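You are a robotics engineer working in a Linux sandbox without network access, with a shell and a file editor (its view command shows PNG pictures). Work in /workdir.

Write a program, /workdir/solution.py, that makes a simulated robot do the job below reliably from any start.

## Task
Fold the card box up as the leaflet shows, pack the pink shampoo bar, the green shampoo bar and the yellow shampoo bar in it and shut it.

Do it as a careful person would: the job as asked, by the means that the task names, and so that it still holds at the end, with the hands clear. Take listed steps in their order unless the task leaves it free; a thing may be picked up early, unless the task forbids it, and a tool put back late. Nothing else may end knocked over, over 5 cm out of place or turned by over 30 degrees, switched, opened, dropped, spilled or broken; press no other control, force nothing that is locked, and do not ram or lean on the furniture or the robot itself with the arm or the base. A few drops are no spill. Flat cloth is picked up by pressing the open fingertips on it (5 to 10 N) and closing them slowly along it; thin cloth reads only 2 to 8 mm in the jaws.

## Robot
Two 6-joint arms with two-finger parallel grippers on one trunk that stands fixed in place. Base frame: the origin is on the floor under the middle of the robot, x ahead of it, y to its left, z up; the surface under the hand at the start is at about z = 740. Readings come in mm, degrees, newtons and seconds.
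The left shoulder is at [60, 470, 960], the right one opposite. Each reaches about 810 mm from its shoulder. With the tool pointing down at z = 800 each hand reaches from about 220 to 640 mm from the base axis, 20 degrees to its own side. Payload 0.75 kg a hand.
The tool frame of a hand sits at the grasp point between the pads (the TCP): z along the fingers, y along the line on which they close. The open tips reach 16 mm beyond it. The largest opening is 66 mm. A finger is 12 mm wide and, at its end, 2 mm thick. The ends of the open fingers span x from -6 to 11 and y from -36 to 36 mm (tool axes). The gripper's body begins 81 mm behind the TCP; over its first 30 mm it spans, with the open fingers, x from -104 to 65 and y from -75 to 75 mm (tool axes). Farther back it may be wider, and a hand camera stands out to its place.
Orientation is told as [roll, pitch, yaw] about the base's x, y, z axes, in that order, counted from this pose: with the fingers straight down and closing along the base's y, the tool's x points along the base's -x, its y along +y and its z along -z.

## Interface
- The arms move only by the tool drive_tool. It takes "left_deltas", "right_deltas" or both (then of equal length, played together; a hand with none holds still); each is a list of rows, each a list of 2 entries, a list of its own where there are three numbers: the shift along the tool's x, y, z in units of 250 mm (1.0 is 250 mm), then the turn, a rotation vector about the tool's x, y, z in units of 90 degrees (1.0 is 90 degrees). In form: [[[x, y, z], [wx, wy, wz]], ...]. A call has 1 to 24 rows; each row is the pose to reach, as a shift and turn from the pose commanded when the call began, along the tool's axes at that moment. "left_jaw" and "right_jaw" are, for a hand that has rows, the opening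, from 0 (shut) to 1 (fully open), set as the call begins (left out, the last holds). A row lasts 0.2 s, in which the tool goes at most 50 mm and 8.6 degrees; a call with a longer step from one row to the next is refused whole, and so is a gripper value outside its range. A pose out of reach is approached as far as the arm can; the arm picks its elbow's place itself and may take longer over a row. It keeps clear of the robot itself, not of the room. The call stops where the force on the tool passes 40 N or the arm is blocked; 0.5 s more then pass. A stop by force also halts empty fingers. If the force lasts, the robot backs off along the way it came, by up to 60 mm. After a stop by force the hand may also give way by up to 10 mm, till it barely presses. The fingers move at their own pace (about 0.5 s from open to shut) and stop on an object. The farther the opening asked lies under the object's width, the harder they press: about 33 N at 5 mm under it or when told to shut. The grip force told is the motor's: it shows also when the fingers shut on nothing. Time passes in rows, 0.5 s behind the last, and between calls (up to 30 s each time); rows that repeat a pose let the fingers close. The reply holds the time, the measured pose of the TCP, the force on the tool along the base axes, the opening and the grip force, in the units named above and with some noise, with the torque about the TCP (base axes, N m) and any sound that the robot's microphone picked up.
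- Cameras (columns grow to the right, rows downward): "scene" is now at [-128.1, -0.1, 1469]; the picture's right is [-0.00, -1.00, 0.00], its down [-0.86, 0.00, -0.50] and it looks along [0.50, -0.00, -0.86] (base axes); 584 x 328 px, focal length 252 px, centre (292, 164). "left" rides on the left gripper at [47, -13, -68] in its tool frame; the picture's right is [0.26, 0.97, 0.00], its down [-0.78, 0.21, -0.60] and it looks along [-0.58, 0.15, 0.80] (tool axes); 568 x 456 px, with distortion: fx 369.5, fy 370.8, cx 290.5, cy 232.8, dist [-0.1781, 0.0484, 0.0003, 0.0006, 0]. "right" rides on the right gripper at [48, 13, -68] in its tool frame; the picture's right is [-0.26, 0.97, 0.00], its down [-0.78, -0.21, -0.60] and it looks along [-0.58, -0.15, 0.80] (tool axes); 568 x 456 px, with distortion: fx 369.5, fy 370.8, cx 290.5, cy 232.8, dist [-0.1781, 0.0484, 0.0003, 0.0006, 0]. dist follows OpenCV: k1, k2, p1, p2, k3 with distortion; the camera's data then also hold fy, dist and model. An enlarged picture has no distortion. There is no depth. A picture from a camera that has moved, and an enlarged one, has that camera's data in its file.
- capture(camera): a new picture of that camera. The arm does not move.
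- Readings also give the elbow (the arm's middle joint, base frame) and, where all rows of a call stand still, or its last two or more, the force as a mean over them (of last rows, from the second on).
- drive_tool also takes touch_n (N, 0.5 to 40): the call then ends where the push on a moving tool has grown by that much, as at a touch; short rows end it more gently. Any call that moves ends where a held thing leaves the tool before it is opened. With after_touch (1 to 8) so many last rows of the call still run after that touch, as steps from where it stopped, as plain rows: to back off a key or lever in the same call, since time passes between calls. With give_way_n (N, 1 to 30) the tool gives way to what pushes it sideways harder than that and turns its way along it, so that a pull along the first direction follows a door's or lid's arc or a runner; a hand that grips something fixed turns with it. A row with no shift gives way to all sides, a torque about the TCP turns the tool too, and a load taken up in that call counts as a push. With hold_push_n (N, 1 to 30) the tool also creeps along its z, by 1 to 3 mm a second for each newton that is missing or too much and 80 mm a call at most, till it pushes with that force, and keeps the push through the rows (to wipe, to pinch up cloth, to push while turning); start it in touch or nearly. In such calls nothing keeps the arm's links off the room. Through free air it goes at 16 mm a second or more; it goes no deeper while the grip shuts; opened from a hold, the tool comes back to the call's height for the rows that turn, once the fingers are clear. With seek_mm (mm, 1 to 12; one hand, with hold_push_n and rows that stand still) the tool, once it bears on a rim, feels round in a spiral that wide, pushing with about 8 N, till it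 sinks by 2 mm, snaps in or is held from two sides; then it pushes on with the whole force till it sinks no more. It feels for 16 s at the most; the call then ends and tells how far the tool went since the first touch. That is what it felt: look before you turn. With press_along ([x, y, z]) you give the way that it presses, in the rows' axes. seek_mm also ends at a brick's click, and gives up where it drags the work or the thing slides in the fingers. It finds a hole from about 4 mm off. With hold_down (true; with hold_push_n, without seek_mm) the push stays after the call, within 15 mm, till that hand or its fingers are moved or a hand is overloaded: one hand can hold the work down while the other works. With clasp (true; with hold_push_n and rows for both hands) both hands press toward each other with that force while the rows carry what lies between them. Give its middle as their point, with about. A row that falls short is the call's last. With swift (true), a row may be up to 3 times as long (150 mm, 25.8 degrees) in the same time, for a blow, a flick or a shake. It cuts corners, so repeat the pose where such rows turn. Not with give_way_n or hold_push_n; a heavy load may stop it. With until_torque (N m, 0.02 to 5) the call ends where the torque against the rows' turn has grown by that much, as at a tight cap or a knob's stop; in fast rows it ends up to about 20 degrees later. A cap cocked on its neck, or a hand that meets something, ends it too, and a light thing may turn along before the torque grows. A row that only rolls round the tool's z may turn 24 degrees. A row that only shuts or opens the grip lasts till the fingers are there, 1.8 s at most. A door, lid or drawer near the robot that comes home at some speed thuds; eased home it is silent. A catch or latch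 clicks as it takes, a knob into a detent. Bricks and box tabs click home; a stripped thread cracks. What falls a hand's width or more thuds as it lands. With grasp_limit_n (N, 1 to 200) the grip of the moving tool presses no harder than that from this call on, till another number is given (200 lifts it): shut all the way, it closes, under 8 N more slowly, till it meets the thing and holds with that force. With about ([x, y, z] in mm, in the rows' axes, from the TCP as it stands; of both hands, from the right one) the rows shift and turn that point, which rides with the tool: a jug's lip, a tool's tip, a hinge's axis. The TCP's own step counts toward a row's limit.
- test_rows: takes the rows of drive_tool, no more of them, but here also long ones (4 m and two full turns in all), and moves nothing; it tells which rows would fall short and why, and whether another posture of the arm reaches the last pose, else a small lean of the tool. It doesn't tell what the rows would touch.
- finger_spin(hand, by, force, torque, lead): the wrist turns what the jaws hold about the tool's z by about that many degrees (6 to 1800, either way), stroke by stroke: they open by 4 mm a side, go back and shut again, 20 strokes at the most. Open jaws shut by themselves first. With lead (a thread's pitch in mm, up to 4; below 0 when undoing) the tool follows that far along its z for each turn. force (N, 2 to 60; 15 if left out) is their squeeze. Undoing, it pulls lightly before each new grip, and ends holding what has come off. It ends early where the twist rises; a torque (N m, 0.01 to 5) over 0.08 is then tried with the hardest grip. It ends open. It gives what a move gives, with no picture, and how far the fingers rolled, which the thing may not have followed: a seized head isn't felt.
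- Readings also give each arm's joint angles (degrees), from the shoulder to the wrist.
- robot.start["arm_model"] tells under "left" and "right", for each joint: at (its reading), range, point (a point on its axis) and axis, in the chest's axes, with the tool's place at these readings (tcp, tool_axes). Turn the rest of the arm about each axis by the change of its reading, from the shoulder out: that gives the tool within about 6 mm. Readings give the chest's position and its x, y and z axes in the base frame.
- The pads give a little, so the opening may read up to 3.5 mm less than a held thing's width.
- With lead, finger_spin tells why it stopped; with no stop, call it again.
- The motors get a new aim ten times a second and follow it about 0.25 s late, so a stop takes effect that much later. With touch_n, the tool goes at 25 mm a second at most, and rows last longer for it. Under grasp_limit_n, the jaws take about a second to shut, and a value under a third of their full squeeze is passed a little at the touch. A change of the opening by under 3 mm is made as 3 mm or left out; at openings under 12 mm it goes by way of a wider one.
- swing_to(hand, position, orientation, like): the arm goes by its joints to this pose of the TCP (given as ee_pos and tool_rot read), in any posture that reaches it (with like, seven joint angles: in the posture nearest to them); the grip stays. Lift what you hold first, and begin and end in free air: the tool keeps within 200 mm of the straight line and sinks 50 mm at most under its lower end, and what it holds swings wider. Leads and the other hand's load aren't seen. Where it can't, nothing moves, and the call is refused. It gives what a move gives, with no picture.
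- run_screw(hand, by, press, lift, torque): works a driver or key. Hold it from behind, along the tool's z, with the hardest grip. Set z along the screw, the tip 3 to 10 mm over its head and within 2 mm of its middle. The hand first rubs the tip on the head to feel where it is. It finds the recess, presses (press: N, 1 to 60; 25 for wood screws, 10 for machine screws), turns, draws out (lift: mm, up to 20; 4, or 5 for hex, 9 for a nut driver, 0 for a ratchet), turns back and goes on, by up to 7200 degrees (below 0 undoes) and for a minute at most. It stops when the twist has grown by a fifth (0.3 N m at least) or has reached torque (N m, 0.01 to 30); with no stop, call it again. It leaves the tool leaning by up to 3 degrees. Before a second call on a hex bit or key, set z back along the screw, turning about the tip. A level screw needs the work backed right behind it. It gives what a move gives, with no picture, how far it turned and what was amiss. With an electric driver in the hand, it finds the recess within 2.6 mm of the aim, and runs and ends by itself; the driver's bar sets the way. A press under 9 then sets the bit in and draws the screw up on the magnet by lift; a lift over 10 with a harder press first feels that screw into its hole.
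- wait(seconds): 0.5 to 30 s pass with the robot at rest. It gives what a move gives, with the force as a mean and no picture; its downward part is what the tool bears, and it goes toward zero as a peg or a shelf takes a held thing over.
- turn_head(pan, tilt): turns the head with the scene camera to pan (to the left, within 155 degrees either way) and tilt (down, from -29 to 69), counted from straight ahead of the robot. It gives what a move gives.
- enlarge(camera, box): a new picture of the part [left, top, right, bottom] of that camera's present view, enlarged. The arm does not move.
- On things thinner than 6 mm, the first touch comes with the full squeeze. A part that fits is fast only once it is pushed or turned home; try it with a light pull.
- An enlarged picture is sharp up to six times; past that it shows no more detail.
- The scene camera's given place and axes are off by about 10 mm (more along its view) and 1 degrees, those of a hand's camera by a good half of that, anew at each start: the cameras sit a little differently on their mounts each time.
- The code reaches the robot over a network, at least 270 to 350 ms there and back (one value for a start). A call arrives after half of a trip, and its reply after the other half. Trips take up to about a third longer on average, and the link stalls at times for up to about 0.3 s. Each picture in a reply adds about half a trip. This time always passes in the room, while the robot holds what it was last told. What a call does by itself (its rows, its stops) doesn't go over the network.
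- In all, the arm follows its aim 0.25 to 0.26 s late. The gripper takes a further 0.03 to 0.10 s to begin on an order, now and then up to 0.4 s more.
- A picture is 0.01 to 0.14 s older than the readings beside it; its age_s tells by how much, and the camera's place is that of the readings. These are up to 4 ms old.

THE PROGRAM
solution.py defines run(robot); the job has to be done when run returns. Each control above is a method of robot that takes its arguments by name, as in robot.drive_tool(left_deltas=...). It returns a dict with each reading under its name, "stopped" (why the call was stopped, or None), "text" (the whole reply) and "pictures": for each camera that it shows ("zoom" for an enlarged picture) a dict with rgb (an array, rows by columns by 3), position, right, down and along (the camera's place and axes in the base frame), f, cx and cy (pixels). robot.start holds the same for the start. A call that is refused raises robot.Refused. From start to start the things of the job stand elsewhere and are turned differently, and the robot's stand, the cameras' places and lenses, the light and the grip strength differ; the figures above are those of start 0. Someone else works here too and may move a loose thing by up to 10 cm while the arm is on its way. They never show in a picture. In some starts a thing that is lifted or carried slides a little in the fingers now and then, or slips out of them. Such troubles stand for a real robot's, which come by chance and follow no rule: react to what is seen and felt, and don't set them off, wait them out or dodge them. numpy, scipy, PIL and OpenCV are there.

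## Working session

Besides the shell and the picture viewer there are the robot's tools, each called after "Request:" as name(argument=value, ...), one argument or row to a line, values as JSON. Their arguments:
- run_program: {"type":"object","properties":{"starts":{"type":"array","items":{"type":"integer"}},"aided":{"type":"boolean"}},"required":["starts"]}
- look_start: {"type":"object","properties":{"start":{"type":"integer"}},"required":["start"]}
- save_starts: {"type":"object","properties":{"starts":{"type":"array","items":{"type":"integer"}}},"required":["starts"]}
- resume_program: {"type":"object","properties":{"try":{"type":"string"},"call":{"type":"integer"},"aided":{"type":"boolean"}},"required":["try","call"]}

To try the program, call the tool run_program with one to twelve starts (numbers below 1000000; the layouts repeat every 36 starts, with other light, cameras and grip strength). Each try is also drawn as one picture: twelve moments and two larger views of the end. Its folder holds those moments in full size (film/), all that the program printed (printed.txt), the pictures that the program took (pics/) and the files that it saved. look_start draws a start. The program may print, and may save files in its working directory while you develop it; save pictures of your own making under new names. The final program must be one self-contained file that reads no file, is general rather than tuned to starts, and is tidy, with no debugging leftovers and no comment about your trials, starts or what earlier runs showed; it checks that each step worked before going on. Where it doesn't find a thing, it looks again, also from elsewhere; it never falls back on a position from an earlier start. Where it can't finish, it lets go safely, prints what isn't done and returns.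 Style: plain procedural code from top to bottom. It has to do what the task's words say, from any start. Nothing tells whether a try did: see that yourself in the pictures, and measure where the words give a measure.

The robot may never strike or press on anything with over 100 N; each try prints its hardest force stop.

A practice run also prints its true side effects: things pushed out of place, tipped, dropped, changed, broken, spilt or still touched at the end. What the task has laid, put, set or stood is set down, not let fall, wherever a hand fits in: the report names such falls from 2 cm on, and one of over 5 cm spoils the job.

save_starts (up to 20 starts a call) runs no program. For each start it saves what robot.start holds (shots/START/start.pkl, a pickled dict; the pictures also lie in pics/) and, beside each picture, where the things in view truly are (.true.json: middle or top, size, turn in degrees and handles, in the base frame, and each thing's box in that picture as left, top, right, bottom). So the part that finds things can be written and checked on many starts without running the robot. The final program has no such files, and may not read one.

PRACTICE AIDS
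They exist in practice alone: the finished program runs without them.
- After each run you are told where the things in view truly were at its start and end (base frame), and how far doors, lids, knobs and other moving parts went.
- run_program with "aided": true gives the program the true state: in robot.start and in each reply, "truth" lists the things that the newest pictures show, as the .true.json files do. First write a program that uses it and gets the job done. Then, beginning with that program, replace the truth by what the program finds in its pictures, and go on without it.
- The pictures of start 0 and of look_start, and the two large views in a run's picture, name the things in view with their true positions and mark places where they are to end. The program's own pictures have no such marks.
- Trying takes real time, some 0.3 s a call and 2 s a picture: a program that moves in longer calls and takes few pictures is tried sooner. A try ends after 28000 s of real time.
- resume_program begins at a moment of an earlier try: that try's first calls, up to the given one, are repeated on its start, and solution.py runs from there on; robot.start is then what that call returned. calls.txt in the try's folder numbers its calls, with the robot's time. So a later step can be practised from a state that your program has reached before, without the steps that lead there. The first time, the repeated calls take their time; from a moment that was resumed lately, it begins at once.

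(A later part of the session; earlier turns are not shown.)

```bash
cd /workdir; ls; wc -l dev/*.py
```

```text
cal.pkl
dev
geo.py
lay.py
m.png
mont.py
pics
res.py
runs
shots
solution.py
start0
t.py
t2.py
t3.py
    3 dev/c0.py
   17 dev/e1.py
   17 dev/e10.py
   32 dev/e11.py
   15 dev/e12.py
   15 dev/e13.py
   13 dev/e14.py
   20 dev/e15.py
   10 dev/e16.py
   12 dev/e17.py
   12 dev/e18.py
   27 dev/e19.py
   23 dev/e2.py
    9 dev/e20.py
    6 dev/e21.py
   13 dev/e22.py
   15 dev/e23.py
   10 dev/e24.py
   14 dev/e25.py
   11 dev/e26.py
    6 dev/e27.py
   10 dev/e28.py
    7 dev/e29.py
   24 dev/e3.py
   19 dev/e4.py
   22 dev/e5.py
   25 dev/e6.py
   32 dev/e7.py
   23 dev/e8.py
   58 dev/e9.py
  101 dev/flat.py
   24 dev/kin.py
   31 dev/lib0.py
   85 dev/lib1.py
  148 dev/lib2.py
  221 dev/lib3.py
   53 dev/p.py
   73 dev/q.py
   93 dev/r.py
   75 dev/r_065.py
   16 dev/vis.py
 1440 total
```

```bash
cd /workdir; cat dev/lib3.py
```

```text
import numpy as np, json, warnings, pickle
from scipy.spatial.transform import Rotation as Rot
warnings.simplefilter('ignore')
np.set_printoptions(precision=1,suppress=True,linewidth=200)
R0=np.diag([-1.,1.,-1.])
A=lambda *v: np.array(v,float)
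UP=A(0,0,1)
def rpy2R(r): return Rot.from_euler('xyz',r,degrees=True).as_matrix()@R0
def R2rpy(R): return Rot.from_matrix(R@R0).as_euler('xyz',degrees=True)
def rv(v): return Rot.from_rotvec(np.radians(v)).as_matrix()
def logR(R): return np.degrees(Rot.from_matrix(R).as_rotvec())
def unit(v): v=np.asarray(v,float); return v/np.linalg.norm(v)
def frame(z,y):
    z=unit(z); y=np.asarray(y,float); y=unit(y-z*(y@z)); return np.column_stack([np.cross(y,z),y,z])
def _rot(a,t):
    K=np.array([[0,-a[2],a[1]],[a[2],0,-a[0]],[-a[1],a[0],0.]]); return np.eye(3)+np.sin(t)*K+(1-np.cos(t))*K@K
def fk(h,q):
    s=1 if h=='left' else -1
    ax=[[0,0,-s],[0,1,0],[0,1,0],[-s,0,0],[0,1,0],[-s,0,0]]
    off=[[60,470*s,960],[0,0,0],[59.55,0,300],[0,0,0],[300,0,0],[0,0,0]]
    R=np.eye(3); p=np.zeros(3); P=[];Z=[]
    for i in range(6):
        p=p+R@off[i]; P.append(p); Z.append(R@ax[i])
        R=R@_rot(ax[i],np.radians(q[i]-(90 if i==2 else 0)))
    return p+R[:,0]*199.7,R@np.array([[0,0,1.],[0,1,0],[-1,0,0]]),np.array(P),np.array(Z)
def ik(h,p,R,q):
    q=np.array(q,float)
    for _ in range(25):
        a,Ra,P,Z=fk(h,q); e=np.r_[p-a,200*np.radians(logR(R@Ra.T))]
        if np.abs(e).max()<0.02: break
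        J=np.vstack([np.cross(Z,a-P).T,200*Z.T]); q+=np.degrees(np.linalg.solve(J.T@J+25*np.eye(6),J.T@e))
    return q
FRIC=A(.22,.75,.55,.25,.22,.3)
def sag(h,q):
    p,R,P,Z=fk(h,q); lev=lambda x,j:(np.cross(x-P[j],-UP)@Z[j])/1000*9.81
    hand=p-R[:,2]*110-R[:,0]*15
    return A(0,.16*(lev(P[2],1)*.9+lev(P[4],1)*.45+lev(hand,1)*.65),.2*(lev(P[4],2)*.45+lev(hand,2)*.65),.9*.65*lev(hand,3),.08*.65*lev(hand,4),0)
class G: pass
g=G()
H=('left','right')
CAL={8:{'left':A(-.25,-.19,.03,1.55,-.25,1.71),'right':A(-1.7,-1.3,1.45,4.25,-.17,1.8)}}
def init(robot,cal=None):
    g.dq=CAL[cal] if cal is not None else {h:np.zeros(6) for h in H}
    g.robot=robot; g.T={}; g.log=[]; upd(robot.start)
    g.C={h:read(h) for h in H}; g.W={h:pose(h) for h in H}; g.q={h:qm(h) for h in H}; g.s={h:np.zeros(6) for h in H}; g.b={h:np.zeros(6) for h in H}
def upd(r):
    g.r={**getattr(g,'r',{}),'truth':None,**r}
    for l in r.get('text','').split('\n'):
        if 'sound' in l or 'lick' in l or 'thud' in l: print('SOUND',l[:150])
    for t in r.get('truth') or []: g.T[t['name'].replace('card box ','')]=t
    return r
def read(h): return np.array(g.r[h+'_ee_pos'],float), rpy2R(g.r[h+'_tool_rot'])
def qm(h): return ik(h,*read(h),np.delete(g.r[h+'_joint angles'],2))+g.dq[h]
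DP={'left':A(0,0,-.4),'right':A(0,0,2.8)}
def pose(h):
    p,R=fk(h,qm(h))[:2]; return p-DP[h],R
def swing(h,p,R,**k):
    p=np.array(p,float); c=p+A(0,0,7)
    upd(g.robot.swing_to(hand=h,position=[float(x) for x in c],orientation=[float(x) for x in R2rpy(R)],**k)); g.C[h]=(c,R)
    g.W[h]=pose(h); g.q[h]=qm(h); g.s[h]=np.zeros(6); g.b[h]=np.zeros(6)
    return go(h,p,R)
def show(h,tag=''):
    r=g.r; p,R=pose(h)
    print(tag,h[0],'t',r['t'],'p',p.round(1),'e',(p-g.W[h][0]).round(1),logR(R@g.W[h][1].T).round(1),'F',np.round(r[h+'_contact_force']),'w',r[h+'_width'],(r['stopped'] or '')[:80])
def interp(a,b,step,astep):
    w=logR(b[1]@a[1].T); n=int(np.ceil(max(np.linalg.norm(b[0]-a[0])/step,np.linalg.norm(w)/astep,1e-6)))
    return [(a[0]+(b[0]-a[0])*k/n,rv(w*k/n)@a[1]) for k in range(1,n+1)]
KP=A(80,200,240,55,110,20)
def ff(h,q,F):
    p,R,P,Z=fk(h,q); return np.degrees(np.cross(Z,(p+16*R[:,2]-P)/1000)@F/KP)
class Stop(Exception): pass
def path(P,step=30,astep=6,jaw={},hold=0,force={},still=False,**kw):
    rows={}
    for h,W in P.items():
        c=g.W[h]; rows[h]=[]; q=g.q[h]; s=g.s[h]; last=g.C[h]
        for w in W:
            f=w[2] if len(w)>2 else force.get(h); w=(np.array(w[0],float),w[1])
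            for x in interp(c,w,step,astep):
                q2=solve(h,x[0]+DP[h],x[1]); assert margin(q2)>0,('reach',h,x[0],q2)
                if q2[4]<12 or abs(q2[3]-q[3])>60: q2=ik(h,x[0]+DP[h],x[1],q)
                s=s*.5 if still else np.clip(s+(q2-q)/0.25,-1,1); q=q2
                cm=fk(h,q-g.dq[h]-sag(h,q)+FRIC*s+g.b[h]+(ff(h,q,f) if f is not None else 0))[:2]
                for y in interp(last,cm,48,8.4): rows[h].append((y,x,q,s))
                last=cm
            c=w
    n=max(len(r) for r in rows.values())+hold
    for h in rows: rows[h]+=[rows[h][-1]]*(n-len(rows[h]))
    i=0
    while i<n:
        a={}
        for h in rows:
            p,R=g.C[h]
            a[h+'_deltas']=[[(R.T@(y[0][0]-p)/250).tolist(),(logR(R.T@y[0][1])/90).tolist()] for y in rows[h][i:i+24]]
            if h in jaw: a[h+'_jaw']=float(np.clip(jaw[h]/66,0,1))
        r=upd(g.robot.drive_tool(**a,**kw))
        if any('out of reach' in k for k in r): g.r['stopped']='short '+str([(h,pose(h)[0].round(),rows[h][i:i+24][-1][1][0].round()) for h in rows])
        j=min(n,i+24); why=g.r['stopped']; lost=why and 'left the tool' in why
        if lost: j=i+max(1,int(why.split('row ')[1].split()[0])-1); print('RESYNC',why[:60]); why=None
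        for h in rows:
            c=(read(h)[0]+UP*2,read(h)[1])
            g.C[h],g.W[h],g.q[h],g.s[h]=rows[h][j-1]
            if lost: g.C[h]=c; rows[h][j:j]=[(y,)+rows[h][j-1][1:] for y in interp(c,rows[h][j-1][0],48,8.4)]
        if lost:
            n=max(len(r) for r in rows.values())
            for h in rows: rows[h]+=[rows[h][-1]]*(n-len(rows[h]))
        g.log.append(dict(C=dict(g.C),W=dict(g.W),force=force,r={k:v for k,v in g.r.items() if k not in('text','pictures')}))
        if why:
            print('STOP',why)
            for h in rows: g.C[h]=read(h); g.W[h]=pose(h); g.q[h]=qm(h); g.s[h]=np.zeros(6)
            raise Stop
        i=j
    return g.r
def go(h,p,R=None,jaw=None,**kw):
    return path({h:[(p,g.W[h][1] if R is None else R)]},jaw={} if jaw is None else {h:jaw},**kw)
def by(h,d,**kw): return go(h,g.W[h][0]+d,**kw)
def grip(h,w,n=3,**kw): return path({h:[g.W[h]]},jaw={h:w},hold=n-1,**kw)
def trim(h):
    g.b[h]=g.b[h]+0.8*(g.q[h]-qm(h)); return go(h,*g.W[h])
def land(h,step=4,mx=60,press=0):
    "down until the tool lags; returns z read at contact"
    e0=pose(h)[0][2]-g.W[h][0][2]
    for k in range(int(mx/step)):
        by(h,A(0,0,-step)); e=pose(h)[0][2]-g.W[h][0][2]
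        if k==0: e0=min(max(e0,e),2)
        if e-e0>2.5: break
    z=pose(h)[0][2]; p=g.W[h][0].copy(); p[2]=z-e0-press; go(h,p); return z
def cap(c): return upd(g.robot.capture(camera=c))
def zoom(X,half=260):
    p=g.scene; d=np.array(X,float)-p['position']; z=d@p['along']; u=p['f']*(d@p['right'])/z+p['cx']; v=p['f']*(d@p['down'])/z+p['cy']; w=p['f']*half/z
    return upd(g.robot.enlarge(camera='scene',box=[int(u-w),int(v-w*.56),int(u+w),int(v+w*.56)]))
def head(pan,tilt):
    upd(g.robot.turn_head(pan=pan,tilt=tilt)); g.scene=cap('scene')['pictures']['scene']
def ang(tag=''):
    T={t['name'].replace('card box ',''):t for t in g.r.get('truth') or []}
    b=T.get('card box',{})
    print(tag,'   box',b.get('centre'),b.get('yaw'),b.get('tilt'),{n:t['now'] for n,t in T.items() if abs(t.get('now',0))>0.4})
def B(u,v,z):
    b=g.T['card box']; return A(b['centre'][0],b['centre'][1],740+z)+rv([0,0,b['yaw']])@A(u,v,0)
def D(u,v,z): return rv([0,0,g.T['card box']['yaw']])@A(u,v,z)
def lean(d,t,ysign=1):
    "tool pointing down and along horizontal d by t deg; y (times ysign) in that plane, pointing up/ahead"
    d=unit(d); t=np.radians(t)
    return frame(d*np.sin(t)-UP*np.cos(t),ysign*(d*np.cos(t)+UP*np.sin(t)))
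def log(tag):
    g.log.append(dict(tag=tag,C=dict(g.C),W=dict(g.W),r={k:v for k,v in g.r.items() if k not in('text',)}))
def dump(): pickle.dump(g.log,open('log.pkl','wb'))
QLO=A(-175,-104,2,-175,-105,-175); QHI=A(175,70,178,175,126,175)
def solve(h,p,R):
    "closed form, wrist bent down; None if out of reach"
    s=1 if h=='left' else -1
    w=np.asarray(p,float)-R[:,2]*199.7-A(60,470*s,960); r=np.hypot(w[0],w[1]); d=np.hypot(r,w[2]); a=np.hypot(59.55,300)
    if d>a+300-0.5 or d<60: return None
    q1=-s*np.degrees(np.arctan2(w[1],w[0]))
    up=np.degrees(np.arctan2(w[2],r)+np.arccos((a*a+d*d-9e4)/(2*a*d))); dn=np.degrees(np.arctan2(w[2],r)-np.arccos((9e4+d*d-a*a)/(600*d)))
    q2=90-up-11.227; q3=90-dn-q2
    M=(_rot([0,0,-s],np.radians(q1))@_rot([0,1,0],np.radians(-dn))).T@R@np.array([[0,0,-1.],[0,1,0],[1,0,0]])
    e=Rot.from_matrix(M).as_euler('XYX',degrees=True)
    return A(q1,q2,q3,-s*e[0],e[1],-s*e[2])
def margin(q): return -99 if q is None else min((q-QLO).min(),(QHI-q).min())
def travel(h,p,R,**kw):
    p=np.array(p,float)
    q1=solve(h,p+DP[h],R); assert margin(q1)>0,('travel',h,p,q1)
    q0=g.q[h]; n=int(np.abs(q1-q0).max()/3)+1
    W=[fk(h,q0+(q1-q0)*k/n)[:2] for k in range(n+1)]
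    zmin=min(W[0][0][2],W[-1][0][2])
    W=[(A(a[0],a[1],max(a[2],zmin))-DP[h],b) for a,b in W]
    K=[W[0]]
    for i in range(1,n+1):
        if i==n or np.linalg.norm(W[i+1][0]-K[-1][0])>38 or np.linalg.norm(logR(W[i+1][1]@K[-1][1].T))>7.2: K.append(W[i])
    return path({h:K[1:]},step=40,astep=7.5,**kw)
CAMP={'left':np.array([47.,-13,-68]),'right':np.array([48.,13,-68])}
def _camR(s):
    M=np.array([[s*0.26,0.97,0],[-0.78,s*0.21,-0.60],[-0.58,s*0.15,0.80]]).T
    u,_,v=np.linalg.svd(M); return u@v
CAMR={'left':_camR(1),'right':_camR(-1)}

def Bx(u,v,z): return g.bp+g.bR@A(u,v,z)
def Dx(u,v,z): return g.bR@A(u,v,z)
def setbox(x,y,yaw): g.bp=A(x,y,740); g.bR=rv([0,0,yaw])
def inbox(p): return g.bR.T@(p-g.bp)
def tip(h,side=0,P=None,w=None):
    p,R=P or pose(h); w=g.r[h+'_width'] if w is None else w
    return p+R@A(0,side*w/2,16)
def tcp(t,R,side=0,w=0): return t-R@A(0,side*w/2,16)
def watch(h,X,d,dist=190):
    "point the hand camera at X from direction d (unit, from X to camera)"
    best=None; al=-unit(d)
    for a in range(0,360,15):
        Rc=frame(al,rv(al*a)@np.cross(al,A(.3,.2,1))); R=Rc@CAMR[h].T; p=X-al*dist-R@CAMP[h]; q=solve(h,p,R)
        if margin(q)<6 or q[4]<10 or (R[:,0]*A(0,0,1)).sum()>0.6 or (p+16*R[:,2])[2]<765: continue
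        sc=Rc[2,1]+abs(q[3])/400
        if best is None or sc<best[0]: best=(sc,p,R)
    travel(h,best[1]+A(0,0,60),best[2]); go(h,best[1])

def sync(h):
    p,R=read(h); p=p+A(0,0,15)
    upd(g.robot.swing_to(hand=h,position=[float(x) for x in p],orientation=[float(x) for x in R2rpy(R)])); g.C[h]=(p,R)
    g.W[h]=pose(h); g.q[h]=qm(h); g.s[h]=np.zeros(6); g.b[h]=np.zeros(6)

def rebox():
    b=g.T['card box']; setbox(b['centre'][0],b['centre'][1],b['yaw'])
def st(tag,h,*names):
    b=g.T['card box']
    print(tag,'w%.1f f%.0f'%(g.r[h+'_width'],g.r[h+'_finger_force']),inbox(tip(h,1)),inbox(tip(h,-1)),'F',np.round(g.r[h+'_contact_force']),b['centre'],b['yaw'],b['tilt'],[g.T[n]['now'] for n in names])
def sc(t): return np.sin(np.radians(t)),np.cos(np.radians(t))
def pick(h,p,R,x=None):
    "R or R turned half round its z, whichever is nearer the middle of the last joint"
    c=[R,R@np.diag([-1.,-1,1])]; return min(c,key=lambda R:abs(solve(h,p,R)[5]) if x is None else -R[:,0]@x)

SH={'left':A(60,470,0),'right':A(60,-470,0)}
def out(h,p): return unit((p-SH[h])*A(1,1,0))
def hold(h,p,N=15,t=45,az=0):
    for t in range(t,0,-2):
        R=lean(rv([0,0,az])@out(h,p),t); q=solve(h,tcp(p,R),R)
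        if q is not None and q[4]>15 and abs(q[3])<80: break
    R=pick(h,tcp(p,R),R)
    travel(h,tcp(p+UP*60,R),R,jaw={h:0}); go(h,tcp(p+UP*6,R)); go(h,tcp(p,R),force={h:-UP*N},hold=1)
def leave(h,up=70): go(h,pose(h)[0]+UP*up)
def drag(h,at,to,N=7):
    p=Bx(*at,3); hold(h,p,N,15); R=g.W[h][1]; d=A(*to,740)-g.bp
    go(h,tcp(p+d,R),force={h:-UP*N+unit(d)*N*.7},step=15,hold=1); st('dragged',h); leave(h); rebox()
```

```bash
cd /workdir; cat dev/q.py dev/r.py
```

```text
def now(n): return next((t['now'] for t in g.r.get('truth') or [] if t['name']=='card box '+n),np.nan)
def width(h): return g.r[h+'_width']
def squeeze(h): return g.r[h+'_finger_force']
class Crease:
    def __init__(s,h,o,n,names=(),z=0,x=None):
        s.h=h; s.o=Bx(*o,z); s.n=Dx(*n,0); R=pick(h,s.o+UP*30,frame(-UP,s.n),x); s.s=1 if R[:,1]@s.n>0 else -1; s.names=names; s.on=(o,n)
    def R(s,t): return frame(s.n*sc(t)[0]-UP*sc(t)[1],s.s*s.n)
    def X(s,x,z): return s.o+s.n*x+UP*z
    def inner(s,x,z,t,w): return tcp(s.X(x,z),s.R(t),-s.s,w),s.R(t)
    def outer(s,x,z,t,w): return tcp(s.X(x,z),s.R(t),s.s,w),s.R(t)
    def state(s,o=None):
        o=s.o if o is None else o
        R=pose(s.h)[1]; a=tip(s.h,-s.s)-o; b=tip(s.h,s.s)-o
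        return np.round([a@s.n,a[2],b@s.n,b[2],np.degrees(np.arctan2(R[:,2]@s.n,-R[2,2]))],1)
    def rep(s,tag):
        b=g.T['card box']
        print('%-6s w%.1f f%.0f'%(tag,width(s.h),squeeze(s.h)),s.state(),'F%.0f'%g.r[s.h+'_contact_force'][2],'%.0f %.0f %.0f'%(*b['centre'][:2],b['yaw']),b['tilt'] or '',[now(n) for n in s.names])
def edge(L,th): return L*sc(th)[1]+1.5*sc(th)[0]
def depth(L,d,th,t): return L*sc(th-t)[0]-d*sc(t)[0]-1.5*sc(t)[1]
def span(L,d,th,t): return edge(L,th-t)+d*sc(t)[1]-1.5*sc(t)[0]-.105*max(0,depth(L,d,th,t))
def follow(L,d,s,t): return t+np.degrees(np.arcsin(min(1,(s+d*sc(t)[0]+1.5*sc(t)[1])/L)))
def angle(L,d,w,t):
    return min(np.arange(t+3,t+84,.5),key=lambda th:abs(span(L,d,th,t)-w))
def press(h,P,N,n=None,**kw):
    p,R=P
    path({h:[(p+UP*1.5,R)]+[(p,R,-UP*f) for f in np.linspace(0,N,6)[1:]]},hold=1,still=True,**kw)
def feel(c,L,d,N):
    h=c.h; F={h:-UP*N}
    travel(h,*c.inner(-d,70,2,66),jaw={h:66},grasp_limit_n=200); go(h,*c.inner(-d,9,2,66))
    press(h,c.inner(-d,3,2,66),N); b=c.state(); c.rep('inner'); c.z=b[1]
    go(h,*c.outer(66-d,c.z-2.5,-4.5,66),force=F,hold=1,astep=2.5); a=c.state(); c.rep('outer')
    c.t0=np.degrees(np.arcsin((a[3]-b[1])/66))+.35; t=c.t0
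    for k in range(3):
        go(h,*c.inner(-d,c.z,t,66),force=F,hold=1,astep=1.5); e=c.state(); c.rep('both')
        if e[3]-a[3]>-.1 and e[3]-a[3]<.9 and e[1]-b[1]<.3: break
        t+=c.t0-np.degrees(np.arcsin((e[3]-e[1])/66))
    c.t0=t
def fold(c,L,wend=4,N=19,top=42,dmax=31,lat=3,th=0,rounds=None,lim=9,yl=8,first=27,stay=0,set=0):
    h=c.h; d=min(dmax,56-L); feel(c,L,d,N); z=c.z; t0=c.t0
    def F(N,lat=0): return {h:-UP*N-c.n*lat}
    for k in range(rounds or 6):
        if k:
            d=min(dmax,62-edge(L,th)); t0=1; w=min(66,span(L,d,th,t0)+4)
            path({h:[c.inner(-dl+5,z+5,t,66),c.inner(-dl+7,z+6,t0,66)]},astep=7)
            go(h,*c.inner(-d,z+5,t0,w),jaw=w,hold=1)
            press(h,c.inner(-d,z,t0,w),N); c.rep('land')
        go(h,*c.inner(-d,z,t0,span(L,d,th,t0)),jaw=0,hold=6,force=F(N,lat*.5),grasp_limit_n=lim,still=True); c.rep('close%d'%k)
        w0=width(h); a=c.state(); d=w0-span(L,0,th,t0); c.o=c.o+c.n*(a[0]+d)
        s=max(1,depth(L,d,th,t0)); t=top if th>5 else first
        def wid(t): return span(L,d,min(t+62,follow(L,d,s,t)),t)-t*.05
        ex=follow(L,d,s,t); w1=wid(t)
        path({h:[c.inner(-d,z,x,wid(x)) for x in np.linspace(t0,t,15)[1:]]},jaw={h:w1-7},force=F(N,lat),hold=1); c.rep('top')
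        if set: upd(g.robot.wait(seconds=set))
        w=width(h)
        print('   d %.1f th %.0f exp %.0f w1 %.1f'%(d,th,ex,w1))
        done=False
        if k>=2 and (ex-t>55 or w<w1-6) and not rounds:
            while w>wend+1:
                w=max(wend,w-6); go(h,*c.inner(-d,z,t,w+1),jaw=max(0,w-2),force=F(N-2,lat+2),grasp_limit_n=22,hold=1,still=True); c.rep('w%d'%w)
                if width(h)>w+4: break
            done=width(h)<22
            for _ in range(stay if done else 0): upd(g.robot.wait(seconds=15)); c.rep('stay')
        ex-=3 if th<5 else 5; th=min(.8*(ex-15),.6*ex-2) if set else .6*ex-yl
        t=release(c,d,t); dl=d
        if done: break
    path({h:[c.inner(-d,30,t,66),c.inner(-d+8,70,0,66)]}); c.rep('free')
def release(c,d,t):
    h=c.h; w0=min(66,width(h)+4); n=int(np.ceil((65.5-w0)/12))
    go(h,*c.inner(-d,c.z,t,w0),jaw=w0,force={h:-UP*9},still=True)
    for i in range(1,n+1):
        w=w0+(66-w0)*i/n; go(h,*c.inner(-d,c.z,t,w),jaw=w,force={h:-UP*9},still=True)
    c.rep('open'); c.o=c.o+c.n*(c.state()[0]+d)
    return t
def allang(tag):
    b=g.T['card box']; f=lambda *n:' '.join('%.0f'%now(x) for x in n)
    print('%-8s'%tag,'%.0f %.0f %.0f t%s'%(*b['centre'][:2],b['yaw'],b['tilt']),'| sides',f('left side','right side'),'| f.ears',f('left front ear','right front ear'),'| b.ears',f('left back ear','right back ear'),'| front',f('front wall','wall top','inner wall'),'| lid',f('back wall','lid','lid flap','left lid wing','right lid wing'))
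def holder(h,p,N=14,t=30,x=None):
    for t in range(t,0,-2):
        R=lean(out(h,p),t); q=solve(h,tcp(p,R),R)
        if q is not None and q[4]>15 and abs(q[3])<80: break
    R=pick(h,tcp(p,R),R,x); print('holder',t,R[:,0],solve(h,tcp(p,R),R))
    travel(h,tcp(p+UP*75,R),R,jaw={h:0},grasp_limit_n=200); go(h,tcp(p+UP*8,R)); press(h,(tcp(p,R),R),N)
def earpose(h,sg,e,rho=40,ths=89,top=155):
    a=Dx(sg*sc(ths)[1],0,sc(ths)[0]); d0=Dx(0,e,0); n0=Dx(-sg*sc(ths)[0],0,sc(ths)[1]); o=Bx(sg*96.5,e*68.2,1.5)
    C=[]
    for s in (1,-1):
        def P(f,z=24,s=s):
            d=d0*sc(f)[1]+n0*sc(f)[0]; R=frame(-a,np.cross(-a,s*d)); return tcp(o+a*z+d*rho,R),R
        Q=[solve(h,*P(f)) for f in np.linspace(0,top,16)]
        if min(margin(q) for q in Q)>0 and np.abs(np.diff(Q,axis=0)).max()<40: C.append((min(12,min(margin(q) for q in Q))+s*.1,P))
    return max(C,key=lambda c:c[0])[1]
def ear(h,sg,e,top=150,back=88,stay=0):
    nm=('left' if sg<0 else 'right')+(' front ear' if e<0 else ' back ear')
    P=earpose(h,sg,e)
    def rep(t): b=g.T['card box']; print('  ',t,'w%.1f f%.0f'%(width(h),squeeze(h)),now(nm),now(nm.split()[0]+' side'),b['centre'],b['yaw'],(pose(h)[0]-g.W[h][0]).round(1))
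    f0=g.T[nm]['now']; travel(h,*P(f0,68),jaw={h:30},grasp_limit_n=200); go(h,*P(f0))
    grip(h,0,4)
    path({h:[P(f) for f in np.linspace(f0,top,24)[1:]]},astep=8); rep('top')
    if stay: upd(g.robot.wait(seconds=stay)); rep('stay')
    path({h:[P(f) for f in np.linspace(top,back,9)[1:]]},astep=8)
    grip(h,20,2); go(h,*P(back,75)); rep('free')
def holdv(h,p,R,N=14):
    travel(h,tcp(p+UP*70,R),R,jaw={h:0},grasp_limit_n=200); go(h,tcp(p+UP*8,R)); press(h,(tcp(p,R),R),N)
FN=['front wall','wall top','inner wall','left front ear','right front ear','left side']
def slide(h,to,N=7):
    R=g.W[h][1]
    for k in range(2):
        rebox(); d=A(*to,740)-g.bp; p=tip(h)*A(1,1,0)+UP*743+d*1.1
        go(h,tcp(p,R),force={h:-UP*N+unit(d)*N*.7},step=15,hold=1); allang('slid')
    p=tip(h)*A(1,1,0)+UP*743; go(h,tcp(p,R),force={h:-UP*16},still=True,hold=1); rebox()

def lift(h,u=15,ps=68):
    c=Crease(h,(u,-71.5),(0,-1),FN,x=Dx(1,0,0)); t=-38; w=66
    def H(th,el,r=24): s,k=sc(th); a,b=sc(el); return c.inner(45.1*k+r*b,1.5+45.1*s+r*a,el-90,0)
    travel(h,*H(0,ps,85),jaw={h:34},grasp_limit_n=200); go(h,*H(0,ps)); grip(h,0,4); c.rep('pinch')
    path({h:[H(x,ps+(98-ps)*x/45)+(UP*4,) for x in np.linspace(0,45,8)[1:]]},hold=15); c.rep('lifted')
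    path({h:[H(20,ps+15)]}); grip(h,66,3); c.rep('open')
    def arc(th,x,z,Fr,Ft):
        s,k=sc(th); return c.outer(x*k-z*s,1.5+x*s+z*k,t,w)+((UP*k-c.n*s)*Ft-(UP*s+c.n*k)*Fr,)
    path({h:[c.outer(70,25,-20,w),c.outer(56,5,t,w),c.outer(36,5,t,w)]}); c.rep('in')
    path({h:[arc(x,33,-1.5,0,6) for x in range(18,91,8)]},hold=1); c.rep('90')
    f=6
    for k in range(3):
        e=c.state()[2]-1.5
        if e<1: break
        f=min(14,f+max(1.5,e*.8)); go(h,*c.outer(1.5,34.5,t,w),force={h:-c.n*f},still=True,hold=1); c.rep('f%.0f'%f)
    return c,f
def roll(c,f,r=37):
    h=c.h
    def P(ps,zo,fx,fz):
        s,k=sc(ps); a=A(-r*s+1.5*k,46.6+r*k+1.5*s) if ps<90 else A(-6.8-(r-6.8)*s+1.5*k,46.6+(r-6.8)*k+1.5*s)
        d=A(1.5,zo)-a; w=np.hypot(*d); t=np.degrees(np.arctan2(d[1],d[0]))
        return c.outer(1.5,zo,t,w)+(-c.n*fx-UP*fz,),w
    go(h,*c.outer(1.5,34,-50,66),force={h:-c.n*f}); go(h,*c.outer(1.5,34,-50,48),jaw=48,hold=1,force={h:-c.n*f}); c.rep('over')
    for ps,zo,fx,fz in ((80,32,f*.8,2),(95,31,f*.6,4),(110,29,3,7)):
        p,w=P(ps,zo,fx,fz); path({h:[p]},jaw={h:w},hold=1,astep=4); c.rep('ps%d'%ps)
    go(h,*c.outer(1.5,26,-2,w),force={h:-UP*12-c.n*2},hold=1,astep=4); c.rep('load')
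    path({h:[c.outer(1.5,z,t,w) for z,t,w in ((24,0,35),(21,2,31),(18,3,27),(16,4,23),(14,5,20))]},jaw={h:0},grasp_limit_n=7,force={h:-UP*12},hold=4); c.rep('soft')
    z=c.state()[3]
    path({h:[c.outer(1.5,z,5,18)]},jaw={h:0},grasp_limit_n=200,hold=3,force={h:-UP*6}); c.rep('shut')
    for k in range(3):
        w=max(10,width(h)-5)
        go(h,*c.outer(1.5,z,-9,w),astep=3,hold=1); c.rep('out')
        go(h,*c.outer(1.5,z,6,w),astep=3,hold=1,force={h:-UP*4}); c.rep('back')
        if width(h)<11: break
    go(h,*c.outer(6,18,6,22),jaw=22,hold=1); c.rep('open')
    go(h,*c.outer(15,18,6,50),jaw=50,hold=1); c.rep('open')
    go(h,*c.outer(15,80,-10,50)); c.rep('free')
LN=['back wall','lid','lid flap','left lid wing','right lid wing']
def shut(h,u=0):
    c=Crease(h,(u,71.5),(0,1),LN); t=-42; w=66
    def H(th,el,r=22): s,k=sc(th); a,b=sc(el); return c.inner(178*k+r*b,1.5+178*s+r*a,el-90,0)
    travel(h,*H(0,92,80),jaw={h:34},grasp_limit_n=200); go(h,*H(0,92)); grip(h,0,4); c.rep('pinch')
    path({h:[H(x,92+x*.7) for x in np.linspace(0,42,8)[1:]]},hold=8); c.rep('lifted')
    path({h:[H(20,105)]}); grip(h,66,3); c.rep('open')
    path({h:[c.outer(205,60,-10,w),c.outer(185,15,t,w),c.outer(155,15,t,w)]}); c.rep('in')
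    def P(th,ps,F=2,r=108):
        s,k=sc(th); a,b=sc(th+ps); return c.outer(45.1*k+r*b+1.5*a,1.5+45.1*s+r*a-1.5*b,t,w)+((UP*b-c.n*a)*F,)
    path({h:[P(x,10) for x in range(10,91,10)]+[P(90,20)]},hold=1); c.rep('up')
    leave('left',40); travel('left',[330,200,950],R0)
    for ps in (40,55,65,75,82,90):
        path({h:[P(90,x) for x in (ps-10,ps-5,ps)]},hold=1); c.rep('ps%d'%ps)
        if ps in(55,75): zoom(Bx(0,0,30),180)
    path({h:[P(90,90,8)]},hold=10); c.rep('press'); zoom(Bx(0,0,30),180)
    path({h:[P(90,88,0)]},hold=3); c.rep('ease')
    by(h,UP*100); c.rep('free'); upd(g.robot.wait(seconds=10)); c.rep('later')
```

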